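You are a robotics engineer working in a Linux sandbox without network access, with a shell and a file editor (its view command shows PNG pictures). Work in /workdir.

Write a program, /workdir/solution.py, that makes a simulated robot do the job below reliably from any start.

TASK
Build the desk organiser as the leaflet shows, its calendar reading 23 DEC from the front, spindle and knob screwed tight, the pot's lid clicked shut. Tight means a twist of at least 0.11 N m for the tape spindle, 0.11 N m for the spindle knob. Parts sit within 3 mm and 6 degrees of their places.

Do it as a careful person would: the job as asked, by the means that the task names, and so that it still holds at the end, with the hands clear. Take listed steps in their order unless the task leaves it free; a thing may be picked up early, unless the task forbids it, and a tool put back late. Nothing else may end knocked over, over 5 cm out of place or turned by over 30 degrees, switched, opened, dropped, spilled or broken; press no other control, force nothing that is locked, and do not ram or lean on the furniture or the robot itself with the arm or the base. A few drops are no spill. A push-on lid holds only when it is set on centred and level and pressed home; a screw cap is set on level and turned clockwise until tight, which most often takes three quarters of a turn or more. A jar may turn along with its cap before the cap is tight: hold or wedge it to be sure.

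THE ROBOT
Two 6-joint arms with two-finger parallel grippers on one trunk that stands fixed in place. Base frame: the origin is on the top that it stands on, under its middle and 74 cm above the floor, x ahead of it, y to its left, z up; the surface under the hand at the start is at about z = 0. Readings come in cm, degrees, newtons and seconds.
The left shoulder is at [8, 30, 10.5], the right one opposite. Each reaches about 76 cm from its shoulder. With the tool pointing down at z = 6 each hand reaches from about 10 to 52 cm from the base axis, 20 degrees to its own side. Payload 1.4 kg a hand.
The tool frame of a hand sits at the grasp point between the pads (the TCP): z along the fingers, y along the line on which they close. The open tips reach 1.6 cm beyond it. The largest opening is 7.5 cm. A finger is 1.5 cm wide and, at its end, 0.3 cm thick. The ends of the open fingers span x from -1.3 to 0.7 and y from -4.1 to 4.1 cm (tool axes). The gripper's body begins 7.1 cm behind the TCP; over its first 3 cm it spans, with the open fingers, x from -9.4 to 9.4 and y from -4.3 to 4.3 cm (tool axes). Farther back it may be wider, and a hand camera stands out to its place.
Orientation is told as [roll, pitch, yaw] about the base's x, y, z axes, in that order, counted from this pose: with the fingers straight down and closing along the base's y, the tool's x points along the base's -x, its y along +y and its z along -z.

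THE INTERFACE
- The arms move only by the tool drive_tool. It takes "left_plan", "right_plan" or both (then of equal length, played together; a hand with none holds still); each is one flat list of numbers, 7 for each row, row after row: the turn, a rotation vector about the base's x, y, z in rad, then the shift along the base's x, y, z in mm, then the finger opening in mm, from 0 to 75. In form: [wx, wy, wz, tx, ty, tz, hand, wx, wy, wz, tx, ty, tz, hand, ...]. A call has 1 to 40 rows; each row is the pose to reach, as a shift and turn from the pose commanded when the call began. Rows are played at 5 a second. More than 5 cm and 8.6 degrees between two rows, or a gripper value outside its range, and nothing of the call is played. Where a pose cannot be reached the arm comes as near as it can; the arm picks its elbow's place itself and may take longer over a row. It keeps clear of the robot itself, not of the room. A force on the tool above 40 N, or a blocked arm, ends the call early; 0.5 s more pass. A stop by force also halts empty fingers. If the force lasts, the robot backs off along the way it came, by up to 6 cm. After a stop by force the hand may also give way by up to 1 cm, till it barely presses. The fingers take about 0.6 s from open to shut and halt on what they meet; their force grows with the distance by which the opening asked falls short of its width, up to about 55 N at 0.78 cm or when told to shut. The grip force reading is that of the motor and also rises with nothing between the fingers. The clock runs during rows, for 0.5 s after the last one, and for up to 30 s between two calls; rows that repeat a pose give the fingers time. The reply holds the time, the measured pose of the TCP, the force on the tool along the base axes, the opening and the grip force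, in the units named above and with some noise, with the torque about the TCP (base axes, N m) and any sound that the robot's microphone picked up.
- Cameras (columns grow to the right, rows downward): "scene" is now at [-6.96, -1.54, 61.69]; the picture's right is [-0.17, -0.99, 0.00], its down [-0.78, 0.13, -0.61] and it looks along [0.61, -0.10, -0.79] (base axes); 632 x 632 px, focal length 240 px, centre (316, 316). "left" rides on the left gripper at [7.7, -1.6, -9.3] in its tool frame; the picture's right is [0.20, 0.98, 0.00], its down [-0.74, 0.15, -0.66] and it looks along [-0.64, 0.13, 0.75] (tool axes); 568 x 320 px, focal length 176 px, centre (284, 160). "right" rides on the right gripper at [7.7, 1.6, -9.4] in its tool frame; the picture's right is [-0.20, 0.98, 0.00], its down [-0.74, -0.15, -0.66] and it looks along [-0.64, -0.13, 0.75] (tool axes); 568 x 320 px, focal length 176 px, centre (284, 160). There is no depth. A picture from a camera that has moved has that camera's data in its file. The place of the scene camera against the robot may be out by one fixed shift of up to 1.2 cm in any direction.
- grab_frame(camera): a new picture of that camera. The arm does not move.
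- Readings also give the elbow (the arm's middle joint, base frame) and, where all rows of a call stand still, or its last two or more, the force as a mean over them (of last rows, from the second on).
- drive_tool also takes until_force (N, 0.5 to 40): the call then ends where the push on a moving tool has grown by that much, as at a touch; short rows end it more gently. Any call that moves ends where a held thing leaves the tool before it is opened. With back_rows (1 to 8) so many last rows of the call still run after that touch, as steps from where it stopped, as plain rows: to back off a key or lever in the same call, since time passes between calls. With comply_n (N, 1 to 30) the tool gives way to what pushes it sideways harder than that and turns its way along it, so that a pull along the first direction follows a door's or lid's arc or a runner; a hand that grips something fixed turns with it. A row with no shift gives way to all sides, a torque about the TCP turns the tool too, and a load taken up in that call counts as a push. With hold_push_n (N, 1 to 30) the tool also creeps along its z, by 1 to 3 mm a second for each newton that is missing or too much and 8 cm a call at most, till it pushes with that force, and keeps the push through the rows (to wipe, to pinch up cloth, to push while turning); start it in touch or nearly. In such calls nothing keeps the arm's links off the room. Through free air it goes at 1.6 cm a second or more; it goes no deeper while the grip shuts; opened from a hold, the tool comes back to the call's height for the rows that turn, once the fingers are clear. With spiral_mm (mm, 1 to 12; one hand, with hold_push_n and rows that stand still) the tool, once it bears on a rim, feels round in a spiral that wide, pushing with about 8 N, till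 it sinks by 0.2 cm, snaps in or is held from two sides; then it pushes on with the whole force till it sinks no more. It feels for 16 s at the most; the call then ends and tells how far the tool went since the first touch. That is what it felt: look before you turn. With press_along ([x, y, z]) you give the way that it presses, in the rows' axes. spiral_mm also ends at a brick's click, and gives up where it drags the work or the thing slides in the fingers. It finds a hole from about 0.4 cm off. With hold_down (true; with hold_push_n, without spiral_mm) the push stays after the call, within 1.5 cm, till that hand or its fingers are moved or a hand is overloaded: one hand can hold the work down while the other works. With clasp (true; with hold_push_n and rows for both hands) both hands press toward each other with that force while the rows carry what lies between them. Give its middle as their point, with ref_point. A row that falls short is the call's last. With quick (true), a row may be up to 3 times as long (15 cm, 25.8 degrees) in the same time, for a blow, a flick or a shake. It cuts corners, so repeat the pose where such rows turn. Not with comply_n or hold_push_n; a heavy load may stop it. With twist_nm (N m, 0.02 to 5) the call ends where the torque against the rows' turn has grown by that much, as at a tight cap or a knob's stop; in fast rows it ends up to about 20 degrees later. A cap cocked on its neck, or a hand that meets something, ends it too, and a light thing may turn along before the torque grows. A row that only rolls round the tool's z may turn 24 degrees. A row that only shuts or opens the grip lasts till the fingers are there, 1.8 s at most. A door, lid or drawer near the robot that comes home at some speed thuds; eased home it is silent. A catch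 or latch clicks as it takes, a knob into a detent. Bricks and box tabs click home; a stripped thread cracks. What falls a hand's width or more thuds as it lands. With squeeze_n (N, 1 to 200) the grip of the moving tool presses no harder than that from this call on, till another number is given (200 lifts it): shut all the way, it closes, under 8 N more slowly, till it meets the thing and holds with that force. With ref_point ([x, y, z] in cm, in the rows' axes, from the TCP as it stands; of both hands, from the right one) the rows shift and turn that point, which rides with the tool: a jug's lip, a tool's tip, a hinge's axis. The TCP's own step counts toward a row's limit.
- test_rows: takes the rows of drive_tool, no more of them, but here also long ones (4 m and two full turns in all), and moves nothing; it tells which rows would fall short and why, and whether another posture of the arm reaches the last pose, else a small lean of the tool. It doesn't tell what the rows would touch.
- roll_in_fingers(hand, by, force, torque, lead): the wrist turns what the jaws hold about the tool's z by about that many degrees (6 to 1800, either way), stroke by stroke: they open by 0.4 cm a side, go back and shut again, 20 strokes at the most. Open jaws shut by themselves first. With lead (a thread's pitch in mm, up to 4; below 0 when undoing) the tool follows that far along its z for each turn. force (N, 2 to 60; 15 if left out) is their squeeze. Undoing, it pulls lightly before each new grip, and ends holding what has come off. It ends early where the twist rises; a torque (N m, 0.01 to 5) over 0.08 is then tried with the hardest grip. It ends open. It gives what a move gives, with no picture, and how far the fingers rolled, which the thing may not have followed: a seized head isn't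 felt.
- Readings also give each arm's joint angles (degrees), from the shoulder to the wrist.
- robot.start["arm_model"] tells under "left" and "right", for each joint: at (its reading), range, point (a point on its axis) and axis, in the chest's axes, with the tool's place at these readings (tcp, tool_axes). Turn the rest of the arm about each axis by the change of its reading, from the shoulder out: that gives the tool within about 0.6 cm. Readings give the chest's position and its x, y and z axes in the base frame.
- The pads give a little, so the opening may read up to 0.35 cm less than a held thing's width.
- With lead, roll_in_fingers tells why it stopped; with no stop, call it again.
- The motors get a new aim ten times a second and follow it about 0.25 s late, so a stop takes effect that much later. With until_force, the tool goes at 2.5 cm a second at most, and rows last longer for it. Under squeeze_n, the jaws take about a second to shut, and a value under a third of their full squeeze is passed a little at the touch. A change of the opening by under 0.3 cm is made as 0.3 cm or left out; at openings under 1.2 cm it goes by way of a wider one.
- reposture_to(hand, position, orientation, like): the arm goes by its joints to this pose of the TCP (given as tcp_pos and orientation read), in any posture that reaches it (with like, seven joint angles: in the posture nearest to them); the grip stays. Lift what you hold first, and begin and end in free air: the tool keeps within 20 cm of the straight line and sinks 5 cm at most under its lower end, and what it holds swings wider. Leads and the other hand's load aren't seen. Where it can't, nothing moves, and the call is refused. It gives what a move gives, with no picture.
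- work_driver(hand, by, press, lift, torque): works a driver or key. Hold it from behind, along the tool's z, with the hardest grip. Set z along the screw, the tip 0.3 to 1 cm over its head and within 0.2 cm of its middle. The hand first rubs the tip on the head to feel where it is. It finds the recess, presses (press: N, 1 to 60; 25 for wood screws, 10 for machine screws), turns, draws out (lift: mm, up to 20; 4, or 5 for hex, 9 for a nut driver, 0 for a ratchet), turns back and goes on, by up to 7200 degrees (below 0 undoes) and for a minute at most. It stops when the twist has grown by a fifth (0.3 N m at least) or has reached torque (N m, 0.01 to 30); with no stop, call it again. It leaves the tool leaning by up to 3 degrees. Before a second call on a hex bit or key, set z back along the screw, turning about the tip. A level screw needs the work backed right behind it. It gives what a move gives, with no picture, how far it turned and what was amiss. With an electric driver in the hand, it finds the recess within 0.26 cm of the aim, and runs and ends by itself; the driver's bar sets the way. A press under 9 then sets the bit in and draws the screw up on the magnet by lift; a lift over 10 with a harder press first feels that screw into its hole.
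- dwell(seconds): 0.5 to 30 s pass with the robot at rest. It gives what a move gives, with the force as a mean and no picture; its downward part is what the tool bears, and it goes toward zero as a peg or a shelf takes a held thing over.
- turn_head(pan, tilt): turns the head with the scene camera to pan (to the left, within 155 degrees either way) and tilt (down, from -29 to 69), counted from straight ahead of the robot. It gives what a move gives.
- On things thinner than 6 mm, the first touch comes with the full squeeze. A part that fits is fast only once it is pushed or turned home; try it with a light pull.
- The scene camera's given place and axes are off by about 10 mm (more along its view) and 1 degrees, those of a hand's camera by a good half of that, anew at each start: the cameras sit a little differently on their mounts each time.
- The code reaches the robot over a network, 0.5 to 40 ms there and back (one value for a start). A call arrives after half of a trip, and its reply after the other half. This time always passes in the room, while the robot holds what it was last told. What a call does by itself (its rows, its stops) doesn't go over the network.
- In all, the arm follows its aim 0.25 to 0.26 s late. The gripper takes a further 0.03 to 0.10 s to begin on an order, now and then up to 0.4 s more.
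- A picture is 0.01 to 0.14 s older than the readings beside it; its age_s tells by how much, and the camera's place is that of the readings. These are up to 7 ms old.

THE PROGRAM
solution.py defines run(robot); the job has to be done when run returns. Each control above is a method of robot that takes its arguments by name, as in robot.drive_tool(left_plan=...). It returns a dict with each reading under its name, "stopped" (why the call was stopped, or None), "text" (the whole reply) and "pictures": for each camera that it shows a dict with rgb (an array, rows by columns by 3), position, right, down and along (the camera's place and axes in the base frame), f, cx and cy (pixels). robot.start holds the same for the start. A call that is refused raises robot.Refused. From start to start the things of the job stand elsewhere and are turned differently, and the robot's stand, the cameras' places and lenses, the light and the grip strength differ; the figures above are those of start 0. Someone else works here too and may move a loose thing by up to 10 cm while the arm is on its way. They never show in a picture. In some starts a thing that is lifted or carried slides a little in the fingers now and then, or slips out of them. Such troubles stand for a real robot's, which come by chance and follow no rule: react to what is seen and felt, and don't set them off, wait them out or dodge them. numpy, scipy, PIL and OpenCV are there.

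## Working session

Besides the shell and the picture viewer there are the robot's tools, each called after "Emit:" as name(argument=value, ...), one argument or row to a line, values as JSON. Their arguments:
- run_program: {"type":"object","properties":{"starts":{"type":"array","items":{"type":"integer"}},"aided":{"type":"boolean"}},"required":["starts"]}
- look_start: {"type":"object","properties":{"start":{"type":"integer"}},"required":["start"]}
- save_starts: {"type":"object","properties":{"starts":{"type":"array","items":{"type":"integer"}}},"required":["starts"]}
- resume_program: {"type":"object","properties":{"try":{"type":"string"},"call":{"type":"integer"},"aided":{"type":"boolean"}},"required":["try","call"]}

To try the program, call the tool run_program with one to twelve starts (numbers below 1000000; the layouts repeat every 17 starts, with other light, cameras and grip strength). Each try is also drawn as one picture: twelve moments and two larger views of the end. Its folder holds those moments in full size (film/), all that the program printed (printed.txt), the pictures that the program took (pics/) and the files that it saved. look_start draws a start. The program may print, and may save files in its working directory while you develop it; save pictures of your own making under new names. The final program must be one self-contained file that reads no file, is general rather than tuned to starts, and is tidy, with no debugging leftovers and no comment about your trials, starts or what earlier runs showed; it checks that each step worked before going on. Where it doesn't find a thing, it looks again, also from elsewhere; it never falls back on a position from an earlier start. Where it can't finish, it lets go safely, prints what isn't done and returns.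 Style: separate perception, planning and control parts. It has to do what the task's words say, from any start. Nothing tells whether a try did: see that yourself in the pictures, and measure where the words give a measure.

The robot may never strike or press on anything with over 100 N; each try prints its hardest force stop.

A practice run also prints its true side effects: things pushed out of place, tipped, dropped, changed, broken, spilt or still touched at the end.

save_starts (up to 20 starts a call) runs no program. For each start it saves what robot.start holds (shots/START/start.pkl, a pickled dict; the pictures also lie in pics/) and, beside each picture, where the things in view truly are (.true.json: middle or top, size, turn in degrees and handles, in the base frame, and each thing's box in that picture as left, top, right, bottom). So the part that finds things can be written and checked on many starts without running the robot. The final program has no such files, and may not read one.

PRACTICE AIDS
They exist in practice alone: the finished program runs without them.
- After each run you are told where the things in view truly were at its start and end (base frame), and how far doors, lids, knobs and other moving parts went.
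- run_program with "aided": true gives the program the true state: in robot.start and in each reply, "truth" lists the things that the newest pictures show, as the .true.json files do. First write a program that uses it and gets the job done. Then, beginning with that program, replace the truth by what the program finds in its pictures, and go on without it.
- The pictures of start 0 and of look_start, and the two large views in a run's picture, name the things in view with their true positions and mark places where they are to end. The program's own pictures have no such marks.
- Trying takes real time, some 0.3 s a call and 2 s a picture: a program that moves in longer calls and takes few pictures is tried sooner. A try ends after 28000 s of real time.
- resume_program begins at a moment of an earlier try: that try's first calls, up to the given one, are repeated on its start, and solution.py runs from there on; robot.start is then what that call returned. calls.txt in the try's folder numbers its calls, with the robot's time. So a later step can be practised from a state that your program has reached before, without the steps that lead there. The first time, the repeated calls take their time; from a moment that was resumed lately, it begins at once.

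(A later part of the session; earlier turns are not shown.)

```bash
cd /workdir && cat src/60_arm.py src/70_job.py exp/trace.py mk.sh b.sh; grep -E "stroke|turn " runs/008_start16/printed.txt | tail -45
```

```text
# ---------------------------------------------------------------------------
# Control: moving one arm
# ---------------------------------------------------------------------------


class Setback(Exception):
    """A step did not go as planned."""


class Arm:
    """Brings a hand's true pose where it is wanted. Friction makes each joint trail its command."""

    TRAIL = np.array([0.15, 0.24, 0.2, 0.16, 0.22, 0.22]) * DEG

    def __init__(self, robot, world, side):
        self.robot, self.world, self.side = robot, world, side
        self.hand = world.hands[side]
        self.chain = self.hand.chain
        self.command, self.opening = self.hand.joints, self.hand.opening
        self.load = None

    def drive(self, rows, **options):
        """Plays rows of joint commands in one call."""
        origin, tools = self.chain.forward(self.command), self.chain.forward(np.array(rows))
        turns = Rotation.from_matrix(tools[:, :3, :3] @ origin[:3, :3].T).as_rotvec()
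        plan = np.c_[turns, 10 * (tools[:, :3, 3] - origin[:3, 3]), np.full(len(tools), min(10 * self.opening, 75))]
        reply = self.robot.drive_tool(**{f"{self.side}_plan": plan.ravel().tolist()}, **options)
        self.world.read(reply)
        self.command = self.hand.joints if reply["stopped"] else rows[-1]
        return reply

    def play(self, path, speeds, **options):
        """Follows some postures at speeds in cm a row; tells whether nothing stopped the arm."""
        tools = self.chain.forward(path)
        steps = np.diff(path, axis=0)
        lengths = np.maximum(np.linalg.norm(np.diff(tools[:, :3, 3], axis=0), axis=1),
                             0.6 * np.linalg.norm(steps * LEVERS, axis=1))
        turns = Rotation.from_matrix(tools[1:, :3, :3] @ tools[:-1, :3, :3].swapaxes(1, 2)).magnitude()
        gone = lengths.cumsum() - lengths / 2
        speeds = np.minimum(speeds, 0.3 + 0.6 * np.minimum(gone, lengths.sum() - gone))
        times = np.r_[0, (np.maximum(lengths / speeds, turns / (7 * DEG)) + 1e-6).cumsum()]
        ticks = np.linspace(0, times[-1], math.ceil(times[-1]) + 1)
        postures = np.transpose([np.interp(ticks, times, column) for column in path.T])
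        rows, lead, last = [], self.command - self.hand.joints, self.hand.joints
        for joints in postures[1:]:
            moving = abs(joints - last) > 0.04 * DEG
            lead, last = np.where(moving, self.TRAIL * np.sign(joints - last), lead), np.where(moving, joints, last)
            rows.append(joints + lead)
        rows.append(rows[-1])
        for chunk in np.array_split(rows, math.ceil(len(rows) / 40)):
            if self.drive(chunk, **options)["stopped"]:
                return False
        return True

    def relax(self):
        """In free air the command cannot be far from the readings."""
        self.command = self.hand.joints + np.clip(self.command - self.hand.joints, -1.2 * self.TRAIL, 1.2 * self.TRAIL)

    def glide(self, goal, speed=1.5, **options):
        """Moves the tool along a straight line."""
        step = difference(self.hand.pose, goal)
        shares = np.linspace(0, 1, 3 + int(2 * norm(step[:3]) + 20 * norm(step[3:])))
        path = self.hand.joints_for(np.array([nudged(self.hand.pose, share * step) for share in shares]))
        if self.chain.margin(path[1:]).min() < -0.4 * DEG:
            raise Setback("out of reach")
        path[0] = self.hand.joints
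        return self.play(path, speed, **options)

    def move(self, goal, speed=1.5):
        """A straight move through free air."""
        if not self.glide(goal, speed):
            raise Setback("the arm was stopped")
        self.relax()

    def settle(self, goal, tolerance, point=(0, 0, 0)):
        """Corrects the tool's pose until a point in its axes is in place."""
        for _ in range(4):
            miss = apply(goal, point) - apply(self.hand.pose, point)
            trace("settle", miss, difference(self.hand.pose, goal)[3:] / DEG)
            if norm(miss * [1, 1, 0.5]) < tolerance and norm(difference(self.hand.pose, goal)[3:]) < 0.6 * DEG:
                break
            self.move(goal)

    def travel(self, joints):
        """Goes to a posture, round everything that is known."""
        width = max(self.hand.opening, self.opening)
        body = loaded_body(width, self.load, self.load.local) if self.load else gripper_body(width)
        route = Space(self.world, self.side).route(self.hand.joints, joints, body)
        if route is None:
            raise Setback("no free way")
        if not self.play(route[0], np.clip(route[1][1:], 0.8, 3.0 if self.load else 3.5)):
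            raise Setback("the arm was stopped")
        self.relax()

    def grip(self, opening, **options):
        self.opening = opening
        self.drive([self.command] * 2, **options)
# ---------------------------------------------------------------------------
# The job
# ---------------------------------------------------------------------------

TIGHT = 0.11
SQUEEZE = 25


class Job:
    def __init__(self, robot):
        self.robot = robot
        self.world = World(robot.start)
        self.arms = {side: Arm(robot, self.world, side) for side in SIDES}
        self.busy = None

    def park(self, side):
        arm = self.arms[side]
        arm.opening = WIDEST
        arm.travel(arm.hand.joints_for(PARKED[side]))

    def use(self, side):
        """One arm works at a time, while the other waits aside."""
        if self.busy not in (None, side):
            self.park(self.busy)
        self.busy = side
        return self.arms[side]

    def look(self, camera):
        world = self.world
        before = len(world.missing())
        view = world.see(camera, self.robot.grab_frame(camera=camera)["pictures"][camera])
        if len(world.missing()) > before:
            world.searched *= 0
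        if world.missing():
            world.search(view)
        trace_view(world, view)
        return view

    def begin(self):
        """Gets the arms out of the way and takes stock of the table."""
        for side, arm in self.arms.items():
            arm.move(hand_pose(np.r_[arm.hand.pose[:2, 3], 15], 0, 6 * DEG))
            self.park(side)
            self.world.see(side, self.robot.grab_frame(camera=side)["pictures"][side])
        self.world.search(self.look("scene"))
        self.locate()

    def locate(self):
        """Looks round until every thing has been made out from close by."""
        world, earlier = self.world, collections.defaultdict(list)
        for count in range(30):
            name, target = next_sight(world, self.busy)
            if name is None:
                return
            side, joints = plan_view(world, target, earlier[name], self.busy)
            trace("view", name, target, side)
            if side is None:
                raise Setback(f"no view of the {name}")
            arm = self.use(side)
            arm.opening = WIDEST
            arm.travel(joints)
            self.look(side)
            earlier[name].append(world.cameras[side].pose[:3, 3])
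            if len(earlier[name]) >= 3:
                world.things[name].doubted()
        raise Setback(f"the {name} was not found")

    def pick(self, part, move):
        arm, planned = self.use(move.side), part.pose
        tool = planned @ move.grasp
        lift = way_out_length(part, planned, tool) * way_out(tool)
        arm.opening = min(move.width + 2 * PICK_GAP, WIDEST)
        arm.travel(arm.hand.joints_for(shifted(tool, lift)))
        self.look(move.side)
        shift = difference(planned, part.pose)
        trace("pick", part.name, "seen", part.seen == self.world.looks, shift[:3], shift[3:] / DEG)
        if self.world.missing() or norm(shift[:3]) > 1.0 or norm(shift[3:]) > 15 * DEG:
            raise Setback("something has moved")
        if part.seen != self.world.looks:
            part.sure = False
            raise Setback(f"the {part.name} was not made out")
        tool = part.pose @ move.grasp
        arm.settle(shifted(tool, lift), 0.25)
        arm.move(tool, 1.0)
        arm.settle(tool, 0.08)
        arm.grip(0, squeeze_n=SQUEEZE)
        trace("gripped", arm.hand.opening, move.width)
        if not -0.6 < arm.hand.opening - move.width < 0.3:
            arm.grip(min(move.width + 2 * PICK_GAP, WIDEST))
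            arm.move(shifted(tool, lift))
            part.sure = False
            raise Setback(f"the fingers missed the {part.name}")
        self.world.grasped(part, arm.hand, move.grasp)
        arm.load = part
        arm.move(shifted(arm.hand.pose, 2.5 * Z), 0.8)

    def release(self, arm, move):
        part, arm.load = arm.load, None
        part.attach(None)
        part.loosen(part.play(np.eye(4), 0.08, 0.08, 1.0, 1.0))
        arm.grip(min(move.width + 2 * RELEASE_GAP, WIDEST))
        tool = arm.hand.pose
        arm.move(shifted(tool, way_out_length(part, part.pose, tool) * way_out(tool)), 1.0)

    def place(self, part, move):
        arm, world = self.arms[move.side], self.world
        entry = part.kind.entry if move.spot is None else 0.0

        def target():
            return move.spot if move.spot is not None else seat_pose(world, part) @ move.spin

        def tool_at(height):
            return shifted(target(), height * Z) @ inverse(part.local)

        def miss():
            return difference(target(), part.pose)

        def look():
            part.loosen(part.play(inverse(part.local), 0.05, 0.01, 0.3, 1.0))
            self.look(move.side)
            trace("held", part.seen == world.looks, world.base.seen == world.looks, miss()[:3], miss()[3:] / DEG)

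        arm.travel(arm.hand.joints_for(tool_at(entry + 2.0)))
        look()
        foot = apply(part.local, part.shape.corners[:, 2].min() * Z)
        if move.spot is not None:
            arm.move(tool_at(0.3), 0.8)
            arm.glide(tool_at(-0.05), 0.2)
        else:
            for attempt in range(4):
                arm.move(tool_at(entry + 0.35), 0.8)
                look()
                arm.settle(tool_at(entry + 0.3), 0.03, foot)
                arm.glide(tool_at(entry - 0.45), 0.15)
                trace("entered", entry, miss()[:3])
                if miss()[2] < entry - 0.25 or part.kind.fastening:
                    break
            arm.glide(tool_at(-0.08), 0.4) if not part.kind.fastening else None
            trace("down", miss()[:3])
            if part.kind.fastening == "screw":
                self.screw(arm, part, move, look)
            if part.kind.fastening == "click":
                arm.drive([arm.command] * 10, hold_push_n=20)
                arm.command = arm.hand.joints
                trace("pressed", miss()[:3])
        self.release(arm, move)
        self.look(move.side)
        trace("released", part.seen == world.looks, miss()[:3], miss()[3:] / DEG)
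        if move.spot is None:
            part.seated = True
            part.attach(world.base)

    def screw(self, arm, part, move, look):
        world, hand = self.world, arm.hand
        look()
        for stroke in range(9):
            height = 0
            while hand.joints[5] < 75 * DEG:
                seat = seat_pose(world, part)
                axis = apply(hand.pose, apply(part.local, 0 * Z))
                goal = shifted(turned(hand.pose, rot_z(-30 * DEG), axis), (seat[:3, 3] - axis) * [1, 1, 0] - 0.03 * Z)
                path = hand.joints_for(np.array([shifted(turned(hand.pose, rot_z(-30 * DEG * s), axis), s * ((seat[:3, 3] - axis) * [1, 1, 0] - 0.03 * Z)) for s in np.linspace(0, 1, 7)]))
                ok = arm.play(path, 2.0, twist_nm=0.15)
                r = self.robot.log[-1][2]
                trace("turn", hand.joints[5] / DEG, (part.pose - seat)[:3, 3], r["right_torque"], (arm.command - hand.joints) / DEG)
                if not ok or "twist" in r["text"]:
                    break
            arm.load = None
            part.attach(None)
            part.loosen(doubt(0.1, 0.15, 1, 0))
            world.base.loosen(doubt(0.1, 0, 0, 0.5))
            arm.grip(move.width + 1.0)
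            centre = hand.pose[:3, 3]
            back = hand.joints[5] + 85 * DEG
            path = hand.joints_for(np.array([turned(hand.pose, rot_z(back * s), centre) for s in np.linspace(0, 1, 20)]))
            arm.play(path, 3.0)
            arm.relax()
            self.look(move.side)
            trace("stroke", stroke, part.seen == world.looks, difference(seat_pose(world, part), part.pose)[:3], world.base.pose[:3, 3], yaw_of(world.base.pose) / DEG)
            trace("truth", [t for t in self.robot.log[-1][2].get("truth", []) if "spindle" in t["name"] or "base" in t["name"]])
            if not ok:
                height += 1
            seat = seat_pose(world, part)
            tool = hand_pose(np.r_[seat[:2, 3], part.pose[2, 3] + move.grasp[2, 3]], math.atan2(-hand.pose[0, 1], hand.pose[1, 1]))
            arm.settle(tool, 0.08)
            arm.grip(0, squeeze_n=15)
            part.attach(hand)
        raise SystemExit

    def install(self, part):
        for attempt in range(8):
            try:
                self.locate()
                move = MovePlanner(self.world, part).first_move()
                if move is None:
                    raise Setback(f"no way to take the {part.name}")
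                trace_move(self, part, move)
                self.pick(part, move)
                self.place(part, move)
            except Setback as setback:
                trace("SETBACK", setback)
                if any(arm.load for arm in self.arms.values()):
                    raise
            if part.seated:
                return


def run(robot):
    job = Job(robot)
    job.begin()
    for kind in PARTS:
        job.install(job.world.things[kind.name])
    job.use(None)


# ---- development only ----
import pickle, time, os
np.set_printoptions(precision=2, suppress=True, linewidth=200)
T0 = time.process_time(); NCALL = [0]; JOB = [None]; WALL = collections.Counter()
_init = Job.__init__
def init(self, robot): _init(self, robot); JOB[0] = self
Job.__init__ = init
def trace(*a): print(' ', *[round(float(x), 2) if isinstance(x, (float, np.floating)) else x for x in a], flush=True)
def desc(T):
    z = T[:3, 2]; return '%s lean%.0f yaw%.0f' % (T[:3, 3].round(1), math.acos(min(1, -z[2])) / DEG, math.atan2(-T[0, 1], T[1, 1]) / DEG)
def trace_move(job, part, m):
    dest = m.spot if m.spot is not None else seat_pose(job.world, part) @ m.spin
    print('MOVE call %d cpu %d %s %s %s -> %s %s' % (NCALL[0], time.process_time() - T0, part.name, m.side, desc(part.pose @ m.grasp), desc(dest @ m.grasp), 'seat' if m.spot is None else 'spot'), flush=True)
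    snapshot(job)
def snapshot(job, name='snap'):
    w = job.world; S = dict(cov=w.belief.covariance, busy=job.busy, world={k: getattr(w, k) for k in ('mounts', 'whites', 'searched', 'looks')}, members=[], arms={s: (a.command, a.opening) for s, a in job.arms.items()})
    for m in w.belief.members:
        d = {k: v for k, v in m.__dict__.items() if k not in ('belief', 'kind', 'shape', 'chain', 'parent')}
        if hasattr(m, 'parent'): d['parent'] = None if m.parent is None else w.belief.members.index(m.parent)
        S['members'].append(d)
    pickle.dump(S, open(name + '%04d.pkl' % NCALL[0], 'wb'))
def restore(job, path):
    S = pickle.load(open(path, 'rb')); w = job.world; w.belief.covariance = S['cov']; job.busy = S['busy']; w.__dict__.update(S['world'])
    for m, d in zip(w.belief.members, S['members']):
        m.__dict__.update(d)
        if d.get('parent') is not None: m.parent = w.belief.members[d['parent']]
    for s, a in job.arms.items(): a.command, a.opening = S['arms'][s]
def trace_view(w, v):
    k = 2; a = cv2.resize((255 * (v.rgb / 255.) ** .75).astype('u1'), None, fx=k, fy=k, interpolation=cv2.INTER_CUBIC); C = w.cameras[v.camera].pose
    for t in w.known():
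        P = inverse(C) @ t.pose
        if not v.shows(apply(P, t.shape.edges[::8, :3])).any(): continue
        pr = EdgeProbe(v, t.shape, P, C[2, :3], w.blockers(v, t))
        for x, y in v.project(apply(P, pr.local)): cv2.circle(a, (int((x + .5) * k * 4), int((y + .5) * k * 4)), 3, (0, 255, 0) if t.seen == w.looks else (255, 0, 0), -1, cv2.LINE_AA, 2)
    cv2.imwrite('o%04d.jpg' % NCALL[0], (a if v.camera == 'scene' else a[::-1, ::-1])[..., ::-1])
    odd = [t.name + ('' if t.known else ':missing') + ('' if t.sure or not t.known else '?') + ('' if t.legible else ':illegible') for t in w.things.values() if not t.fixture and not (t.sure and t.legible) or not t.known]
    print('  look', NCALL[0], v.camera, ', '.join(odd), flush=True)
class Spy:
    def __init__(s, robot): s.robot = robot; s.start = robot.start; s.Refused = robot.Refused; s.log = []
    def __getattr__(s, name):
        def call(**kw):
            t = time.time(); r = getattr(s.robot, name)(**kw); NCALL[0] += 1; WALL[name] += time.time() - t
            if name == 'grab_frame' and JOB[0]: snapshot(JOB[0], 'pre')
            s.log.append((name, kw, {k: v for k, v in r.items() if k != 'pictures'}, {c: {k: v for k, v in p.items() if k != 'rgb'} for c, p in r.get('pictures', {}).items()}))
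            if name != 'grab_frame':
                keys = ('clock', 'left', 'right', 'chest', 'head pan')
                extra = [l for l in r['text'].split('\n') if l.strip() and not l.startswith(keys)]
                side = kw.get('hand') or ('left' if 'left_plan' in kw else 'right')
                if extra or r['stopped'] or VERBOSE: print('   >', NCALL[0], name, {k: v for k, v in kw.items() if 'plan' not in k}, 't', r['clock'], 'F', r.get(side + '_wrist_force'), 'grip', r.get(side + '_opening'), r.get(side + '_gripper_force'), 'STOP' if r['stopped'] else '', extra, flush=True)
            return r
        return call
VERBOSE = False; RESUME = None; ONLY = None
real_run = run
def run(robot):
    spy = Spy(robot)
    try:
        if RESUME is None and ONLY is None: return real_run(spy)
        if RESUME:
            NCALL[0] = int(RESUME[-8:-4]); print('FIRST', NCALL[0]); spy.start = pickle.load(open(os.path.dirname(RESUME) + '/start.pkl', 'rb'))
        pickle.dump(spy.start, open('start.pkl', 'wb'))
        job = Job(spy)
        if RESUME: restore(job, RESUME)
        else: job.begin()
        for kind in PARTS:
            t = job.world.things[kind.name]
            if not t.seated and (ONLY is None or kind.name in ONLY): job.install(t)
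    finally:
        pickle.dump(spy.log, open('log.pkl', 'wb')); pickle.dump(spy.start, open('start.pkl', 'wb')); print('calls', NCALL[0], 'cpu', time.process_time() - T0, dict(WALL))
#!/bin/bash
# usage: mk.sh ['python lines appended']  -> development build of solution.py
cd /workdir; ./b.sh src/*.py exp/trace.py; printf '%s\n' "$1" >> solution.py; python3 -m py_compile solution.py
#!/bin/bash
# usage: b.sh files... -> solution.py
cd /workdir; : > solution.py; first=1
for f in "$@"; do [ $first = 1 ] || printf '\n\n' >> solution.py; first=0; cat $f >> solution.py; done
python3 -m py_compile solution.py
  turn 65.93 [0.04 0.08 0.57] [-0.05, 0.17, 0.06] [-0.3  -0.26  0.19  0.29  0.01  0.24]
  turn 94.28 [0.11 0.04 0.58] [-0.06, 0.12, 0.07] [-0.21 -0.5   0.44  0.22  0.34  0.44]
  stroke 2 True [-0.07 -0.05  0.58] [ 30.69 -14.21   0.03] -91.87
  turn -34.39 [-0.03  0.03  0.54] [-0.05, -0.04, 0.04] [-0.49  0.46 -0.42 -0.02  0.01  0.41]
  turn -9.24 [-0.02  0.03  0.55] [0.0, 0.06, -0.01] [-0.48  0.23 -0.11 -0.3  -0.05  0.12]
  turn 15.22 [-0.07  0.04  0.56] [0.06, -0.09, 0.06] [-0.53 -0.3   0.3  -0.09 -0.03  0.35]
  turn 39.98 [-0.05  0.07  0.53] [0.05, 0.02, 0.08] [-0.4  -0.03  0.05  0.21 -0.26  0.27]
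  turn 65.81 [-0.04  0.06  0.53] [0.04, 0.08, 0.04] [-0.56 -0.14  0.22  0.08 -0.47  0.3 ]
  turn 93.72 [-0.03  0.05  0.51] [-0.04, -0.25, 0.02] [-0.27 -0.27  0.25  0.07 -0.18  0.39]
  stroke 3 True [-0.05 -0.06  0.54] [ 30.7  -14.22   0.03] -91.97
  turn -35.45 [-0.08 -0.01  0.52] [0.05, 0.01, 0.08] [-0.35  0.15 -0.17 -0.4   0.07  0.35]
  turn -10.65 [-0.1   0.04  0.5 ] [0.03, -0.02, 0.03] [-0.31  0.41 -0.34 -0.23  0.11  0.38]
  turn 13.42 [-0.05  0.09  0.5 ] [-0.03, -0.05, 0.04] [-0.4  -0.19  0.23 -0.28  0.23  0.57]
  turn 38.07 [0.05 0.06 0.51] [-0.11, 0.19, 0.1] [-0.28 -0.07  0.18  0.3   0.28  0.27]
  turn 64.24 [0.1  0.06 0.5 ] [0.08, -0.06, 0.05] [-0.46 -0.32  0.35  0.25  0.12  0.19]
  turn 92.64 [0.2  0.03 0.5 ] [-0.11, 0.08, 0.04] [-0.5  -0.36  0.38  0.5   0.01  0.35]
  stroke 4 True [-0.07 -0.04  0.48] [ 30.75 -14.25   0.03] -91.7
  turn -34.95 [-0.02  0.03  0.49] [-0.07, -0.09, 0.06] [-0.39  0.05 -0.03 -0.43 -0.12  0.31]
  turn -10.21 [-0.06  0.05  0.49] [-0.05, -0.12, 0.03] [-0.32  0.25 -0.16 -0.34 -0.19  0.37]
  turn 13.81 [-0.05  0.07  0.47] [0.07, -0.07, 0.04] [-0.49 -0.24  0.22 -0.27 -0.29  0.58]
  turn 38.03 [-0.02  0.08  0.47] [-0.15, -0.03, 0.04] [-0.35 -0.19  0.22 -0.29 -0.11  0.7 ]
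  turn 63.87 [0.01 0.04 0.47] [0.09, -0.11, 0.01] [-0.36 -0.35  0.36  0.03 -0.3   0.28]
  turn 91.78 [0.03 0.1  0.44] [-0.03, 0.02, 0.02] [-0.16 -0.28  0.17  0.31  0.02  0.58]
  stroke 5 True [-0.08 -0.04  0.41] [ 30.77 -14.28   0.03] -91.59
  turn -35.32 [0.01 0.1  0.41] [0.05, 0.16, 0.04] [-0.6   0.21 -0.15 -0.2   0.02  0.29]
  turn -10.58 [0.06 0.11 0.39] [0.06, -0.04, -0.03] [-0.52 -0.02  0.05 -0.26  0.15  0.28]
  turn 13.71 [0.14 0.04 0.4 ] [0.0, 0.16, 0.07] [-0.4  -0.33  0.4  -0.06  0.07  0.28]
  turn 38.23 [0.12 0.04 0.41] [0.06, 0.09, 0.1] [-0.41 -0.77  0.73 -0.05  0.15  0.65]
  turn 63.84 [ 0.21 -0.03  0.4 ] [0.02, -0.1, 0.04] [-0.47 -0.75  0.73  0.2  -0.2   0.69]
  turn 92.07 [ 0.19 -0.05  0.38] [-0.06, 0.04, 0.04] [-0.44 -0.7   0.63  0.27 -0.62  0.42]
  stroke 6 True [-0.06 -0.05  0.37] [ 30.85 -14.32   0.03] -91.26
  turn -35.97 [-0.06  0.02  0.37] [0.12, -0.07, 0.06] [-0.22  0.56 -0.39 -0.13  0.27  0.37]
  turn -11.27 [-0.08  0.03  0.36] [-0.14, -0.02, 0.05] [-0.17  0.24 -0.17 -0.38  0.44  0.63]
  turn 13.24 [-0.03  0.02  0.35] [0.1, 0.1, 0.03] [-0.15 -0.21  0.22 -0.25  0.32  0.33]
  turn 37.96 [-0.09  0.01  0.34] [0.07, -0.08, 0.06] [-0.13 -0.36  0.29 -0.11  0.34  0.53]
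  turn 63.63 [-0.05  0.04  0.34] [-0.03, -0.03, 0.01] [-0.21 -0.37  0.35 -0.03  0.32  0.74]
  turn 91.35 [-0.03  0.03  0.33] [0.06, 0.09, 0.04] [-0.01 -0.17  0.14  0.21  0.55  0.83]
  stroke 7 True [-0.05 -0.06  0.35] [ 30.85 -14.33   0.03] -91.3
  turn -35.14 [-0.07 -0.06  0.36] [-0.09, -0.05, 0.07] [-0.04  0.55 -0.37 -0.27  0.35  1.06]
  turn -10.19 [-0.08  0.    0.34] [-0.16, -0.01, 0.08] [-0.19 -0.02 -0.   -0.55  0.29  0.51]
  turn 14.06 [-0.11  0.01  0.33] [0.13, 0.08, 0.03] [-0.35  0.02  0.02 -0.23  0.19  0.53]
  turn 38.76 [-0.07  0.06  0.33] [0.11, -0.06, 0.02] [-0.37 -0.4   0.36 -0.12  0.21  0.49]
  turn 64.62 [-0.02  0.08  0.33] [0.07, 0.11, 0.1] [-0.26 -0.27  0.26  0.07  0.37  0.38]
  turn 92.48 [0.05 0.07 0.31] [-0.03, -0.07, 0.05] [-0.26 -0.55  0.42  0.14  0.51  0.59]
  stroke 8 True [-0.07 -0.05  0.27] [ 30.89 -14.36   0.03] -91.17
```

```bash
cd /workdir && for d in runs/005_* runs/007* runs/008*; do echo $d $(stat -c %y $d/pics/* | sort | sed -n '1p;$p' | cut -c12-19) $(tail -1 $d/calls.txt); done; ls runs/008_start16 | head -30; tail -3 runs/008_start16/printed.txt; tail -5 runs/008_start16/calls.txt
```

```text
runs/005_start1 00:00:00 00:00:00 24 35.0 s grab_frame
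runs/005_start13 00:00:00 00:00:00 24 35.0 s grab_frame
runs/005_start16 00:00:00 00:00:00 24 34.4 s grab_frame
runs/005_start3 00:00:00 00:00:00 24 34.2 s grab_frame
runs/005_start4 00:00:00 00:00:00 24 34.9 s grab_frame
runs/005_start5 00:00:00 00:00:00 24 35.4 s grab_frame
runs/005_start7 00:00:00 00:00:00 24 34.5 s grab_frame
runs/005_start9 00:00:00 00:00:00 24 34.3 s grab_frame
runs/007_start16 00:00:00 00:00:00 174 507.9 s grab_frame
runs/008_start16 00:00:00 00:00:00 150 310.5 s drive_tool
calls.txt
film
film.png
log.pkl
o0032.jpg
o0039.jpg
o0041.jpg
o0047.jpg
o0053.jpg
o0064.jpg
o0076.jpg
o0087.jpg
o0101.jpg
o0112.jpg
o0123.jpg
o0137.jpg
o0148.jpg
pics
pre0032.pkl
pre0039.pkl
pre0041.pkl
pre0047.pkl
pre0053.pkl
pre0064.pkl
pre0076.pkl
pre0087.pkl
pre0101.pkl
pre0112.pkl
pre0123.pkl
pre0137.pkl
  settle [ 0.03 -0.03  0.02] [0.14 0.13 0.41]
   > 150 drive_tool {'squeeze_n': 15} t 310.5 F [0.5, 1.2, 0.2] grip 2.48 15.2  []
calls 150 cpu 3.251035693 {'drive_tool': 256.82578468322754, 'grab_frame': 11.545326471328735}
146 301.5 s drive_tool
147 307.6 s drive_tool
148 307.7 s grab_frame
149 308.7 s drive_tool
150 310.5 s drive_tool
```

```bash
cd /workdir && cat dev/lib.py dev/util.py dev/ov.py dev/rp.py dev/p1.py dev/t1.py; ls shots | head -30; cat start0/pics/000_scene.true.json 2>/dev/null | head -c 1500; ls start0/pics
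```

```text
import sys,glob
trace=trace_view=trace_move=lambda *a:None
exec('\n'.join(open(f).read() for f in sorted(glob.glob('/workdir/src/*.py'))))
from util import *
np.set_printoptions(precision=3,suppress=True,linewidth=200)
def cam_pose(p):
    u,_,vt=np.linalg.svd(np.c_[p['right'],p['down'],p['along']]); return pose(p['position'],u@vt)
def read_pose(r,s): return pose(r[s+'_tcp_pos'],Rotation.from_euler('xyz',r[s+'_orientation'],degrees=True).as_matrix()@TOOL_DOWN)
def overlay(view,fits,k=2,gam=.75):
    a=up((255*(view.rgb/255.)**gam).astype('u1'),k)
    for F in fits:
        if not hasattr(F,'probe'): continue
        uv=view.project(apply(F.place,F.probe.local))
        for (x,y),ok in zip(uv,F.agrees): cv2.circle(a,(int((x+.5)*k*4),int((y+.5)*k*4)),3,(0,255,0) if ok else (255,0,0),-1,cv2.LINE_AA,2)
    return a
def grid(name,ims,cols):
    H=max(a.shape[0] for a in ims); W=max(a.shape[1] for a in ims)
    ims=[np.pad(a,((0,H-a.shape[0]),(0,W-a.shape[1]),(0,0))) for a in ims]
    while len(ims)%cols: ims.append(ims[0]*0)
    save(name,np.vstack([np.hstack(ims[i:i+cols]) for i in range(0,len(ims),cols)]))
import json,pickle,numpy as np,cv2
def start(i): return pickle.load(open(f'/workdir/shots/{i}/start.pkl','rb'))
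def truth(i):
    out=[]
    for c in ['scene','left','right']:
        for t in json.load(open(f'/workdir/shots/{i}/pics/000_{c}.true.json'))['things']:
            if not any(o['name']==t['name'] and o['centre']==t['centre'] for o in out): out.append(t)
    return out
def save(n,rgb): cv2.imwrite(f'/workdir/v/{n}.png',np.ascontiguousarray(rgb[...,::-1]))
def up(a,k): return cv2.resize(a,None,fx=k,fy=k,interpolation=cv2.INTER_CUBIC)
import glob,os
def pic(path):
    d=json.load(open(path[:-4]+'.json')); d={k:(np.array(v) if isinstance(v,list) else v) for k,v in d.items()}
    d['rgb']=cv2.imread(path)[...,::-1].copy(); return d
def sheet(name,paths,cols=3,k=1,flip=True):
    ims=[]
    for p in paths:
        a=cv2.imread(p)[...,::-1].copy()
        if flip and 'scene' not in p: a=a[::-1,::-1].copy()
        if k!=1: a=up(a,k)
        cv2.putText(a,os.path.basename(p)[:-4],(5,18),0,.6,(255,255,0),2); ims.append(a)
    H=max(a.shape[0] for a in ims); W=max(a.shape[1] for a in ims)
    ims=[np.pad(a,((0,H-a.shape[0]),(0,W-a.shape[1]),(0,0))) for a in ims]
    while len(ims)%cols: ims.append(ims[0]*0)
    save(name,np.vstack([np.hstack(ims[i:i+cols]) for i in range(0,len(ims),cols)]))
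import sys,cv2,numpy as np,glob
# ov.py RUN calls... [c=crop] : sheet of overlay pictures
run=glob.glob('/workdir/runs/%s*'%sys.argv[1])[0]; ims=[]; crop=False
for a in sys.argv[2:]:
    if a=='c': crop=True; continue
    if a=='f': crop=False; continue
    im=cv2.imread(run+'/o%04d.jpg'%int(a))
    if im is None: print('no',a); continue
    if im.shape[0]>700: im=cv2.resize(im[380:948,200:1210],(1136,640))
    im=im[130:550,360:780] if crop else im
    im=cv2.resize(im,None,fx=1.2 if crop else .8,fy=1.2 if crop else .8,interpolation=cv2.INTER_AREA); cv2.putText(im,a,(5,20),0,.7,(0,255,255),2); ims.append(im)
rows=[[]]
for im in ims:
    if sum(x.shape[1] for x in rows[-1])+im.shape[1]>2030: rows.append([])
    rows[-1].append(im)
rows=[np.hstack([np.pad(x,((0,512-x.shape[0]),(0,0),(0,0))) for x in r]) for r in rows]; W=max(r.shape[1] for r in rows)
cv2.imwrite('/workdir/v/a.png',np.vstack([np.pad(r,((0,0),(0,W-r.shape[1]),(0,0))) for r in rows]))
from t1 import *
import types
src=open('/workdir/exp/trace.py').read(); exec(src[src.index('def restore'):src.index('def trace_view')])
def rundir(r): return glob.glob('/workdir/runs/%s*'%r)[0]
def picture(r,n):
    d=rundir(r); L=pickle.load(open(d+'/log.pkl','rb')); first=int(open(d+'/printed.txt').read().split('FIRST ')[1].split()[0]) if 'FIRST ' in open(d+'/printed.txt').read() else 0
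    e=L[n-1-first]; cam=e[1]['camera']; p=dict(e[3][cam]); k=sum(x[0]=='grab_frame' for x in L[:n-first])
    p['rgb']=cv2.imread(sorted(f for f in glob.glob(d+'/pics/*.png') if not os.path.basename(f).startswith('000'))[k-1])[...,::-1].copy(); return cam,p
def state(r,n,name='pre'):
    d=rundir(r); w=World(pickle.load(open(d+'/start.pkl','rb'))); job=types.SimpleNamespace(world=w,arms={},busy=None); restore(job,d+'/%s%04d.pkl'%(name,n)); return w
from t1 import *
def survey(i):
    f=f'/tmp/w{i}.pkl'
    st=start(i); w=World(st); log=pickle.load(open(f'../runs/005_start{i}/log.pkl','rb'))
    for e in log:
        if e['pic'] is not None and e['tag']=='park': w.see(e['side'],e['pic'])
    v=w.see('scene',[e['scene'] for e in log if 'scene' in e][0]); w.search(v); w.search(v)
    for e in log:
        for s in SIDES: w.hands[s].follow(w.hands[s].chain.solve(read_pose(e['r'],s)))
        if e['tag']=='s': v=w.see(e['side'],e['pic']); w.search(v)
    for s in SIDES: w.hands[s].read(w.hands[s].joints_for(PARKED[s]))
    return w
def desc(T):
    z=T[:3,2]; return '%s lean%3.0f yaw%4.0f'%(T[:3,3].round(1),math.acos(min(1,-z[2]))/DEG,math.atan2(-T[0,1],T[1,1])/DEG)
if __name__=='__main__':
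  print(len(gripper_body(5)))
  for i in map(int,sys.argv[1:]):
    w=survey(i); print(i,compare(w,truth(i)),[t.name for t in w.known() if not t.sure])
    for k in PARTS:
        t=w.things[k.name]
        if not t.known: continue
        for n in range(4):
            t0=time.time(); P=MovePlanner(w,t); m=P.first_move(); t1=time.time()
            if m is None: print('  ',t.name,'NO PLAN',len(P.exact),'%.1fs'%(t1-t0)); break
            dest=m.spot if m.spot is not None else seat_pose(w,t)@m.spin
            h=w.hands[m.side]; a=t.pose@m.grasp; b=dest@m.grasp; S=Space(w,m.side,t); S.blind=False
            r=S.route(h.joints_for(shifted(a,2.5*Z)),h.joints_for(shifted(b,(k.entry+2)*Z)),loaded_body(m.width,t,inverse(m.grasp)))
            print('  %-14s %-5s %s -> %s %s cost %.1f n%d %.1fs route %s %.1fs'%(t.name,m.side,desc(a),desc(b),'seat' if m.spot is None else 'spot',P.search(1)[0],len(P.exact),t1-t0,r and (len(r[0]),round(float(r[1].min()),1)),time.time()-t1))
            t.local=dest
            if m.spot is None: break
        t.local=seat_pose(w,t); t.seated=True
from lib import *
import time
NAME={'organiser base':'base','month bar':'month bar','clip pot':'pot','clip pot lid':'lid','tape spindle':'spindle'}
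def compare(w,tr):
    o=[]
    for t in w.things.values():
        if not t.known: o.append(t.name+':MISSING'); continue
        key={'base':'base','divider':'divider','cup':'cup','cube':'cube','bar':'bar','pot':'clip pot','roll':'roll','lid':'lid','spindle':'spindle'}.get(t.name.split()[-1])
        c=[x for x in tr if key and x['name'].endswith(key)]
        if not c: continue
        b=w.base.pose; tb=tr[0]; G=pose(tb['centre'][:2]+[0],rot_z(tb['yaw']*DEG))@inverse(b)
        d=min(norm((apply(G,t.pose[:3,3])-x['centre'])[:2]) for x in c)
        if d>.7: o.append('%s:%.1f%s'%(t.name,d,t.pose[:3,3].round(1)))
        if not t.legible and 'cube' in t.name+'' or (not t.legible and 'bar' in t.name): o.append(t.name+':illegible')
    return ' '.join(o)
def show(w,v,k=2):
    a=up((255*(v.rgb/255.)**.75).astype('u1'),k); C=w.cameras[v.camera].pose
    for t in w.known():
        Zp=inverse(C)@t.pose; pr=EdgeProbe(v,t.shape,Zp,C[2,:3],w.blockers(v,t))
        for x,y in v.project(apply(Zp,pr.local)): cv2.circle(a,(int((x+.5)*k*4),int((y+.5)*k*4)),3,(0,255,0) if t.seen==w.looks else (255,0,0),-1,cv2.LINE_AA,2)
    return a
if __name__=='__main__':
  ims=[]
  for i in map(int,sys.argv[1:]):
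    st=start(i); w=World(st); log=pickle.load(open(f'../runs/005_start{i}/log.pkl','rb')); tr=truth(i); t0=time.time()
    for e in log:
        if e['pic'] is not None and e['tag']=='park': w.see(e['side'],e['pic'])
    v=w.see('scene',[e['scene'] for e in log if 'scene' in e][0]); w.search(v); print(i,'scene %.1fs'%(time.time()-t0),compare(w,tr))
    a=show(w,v,2.5); c=(v.project(apply(inverse(w.cameras['scene'].pose),[35,-12,0]))*2.5).astype(int); ims.append(a[max(c[1]-330,0):c[1]+200,max(c[0]-600,0):c[0]+500])
    for e in log:
        for s in SIDES: w.hands[s].follow(w.hands[s].chain.solve(read_pose(e['r'],s)))
        if e['tag']=='s': v=w.see(e['side'],e['pic']); w.search(v)
    print('   all %.1fs'%(time.time()-t0),compare(w,tr))
  grid('a'+sys.argv[1],ims,2)
0
1
10
11
12
13
14
15
16
2
3
4
5
6
7
8
9
000_left.json
000_left.png
000_right.json
000_right.png
000_scene.json
000_scene.png
```

View /workdir/runs/008_start16/film.png

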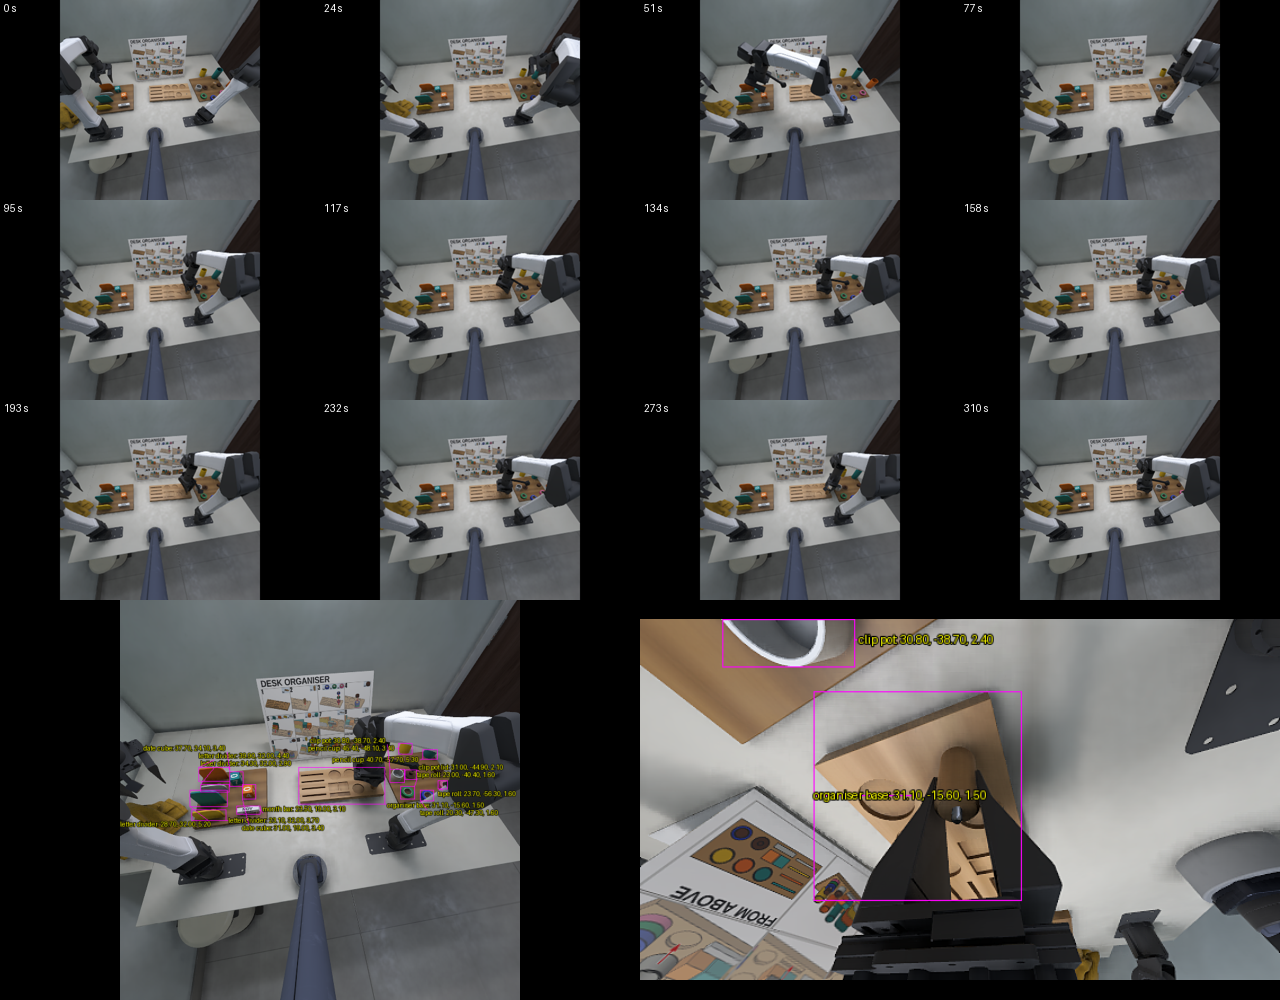

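```bash
cd /workdir && python3 dev/ov.py 008 32 39 41 148 && ls -la v | tail -5
```

```text
-rw-r--r--  1 agent agent 2953748 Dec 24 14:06 a7.png
-rw-r--r--  1 agent agent  927751 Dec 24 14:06 b.png
-rw-r--r--  1 agent agent 3109336 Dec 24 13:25 m0.png
-rw-r--r--  1 agent agent 3090362 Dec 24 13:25 m1.png
-rw-r--r--  1 agent agent 2629816 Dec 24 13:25 m2.png
```

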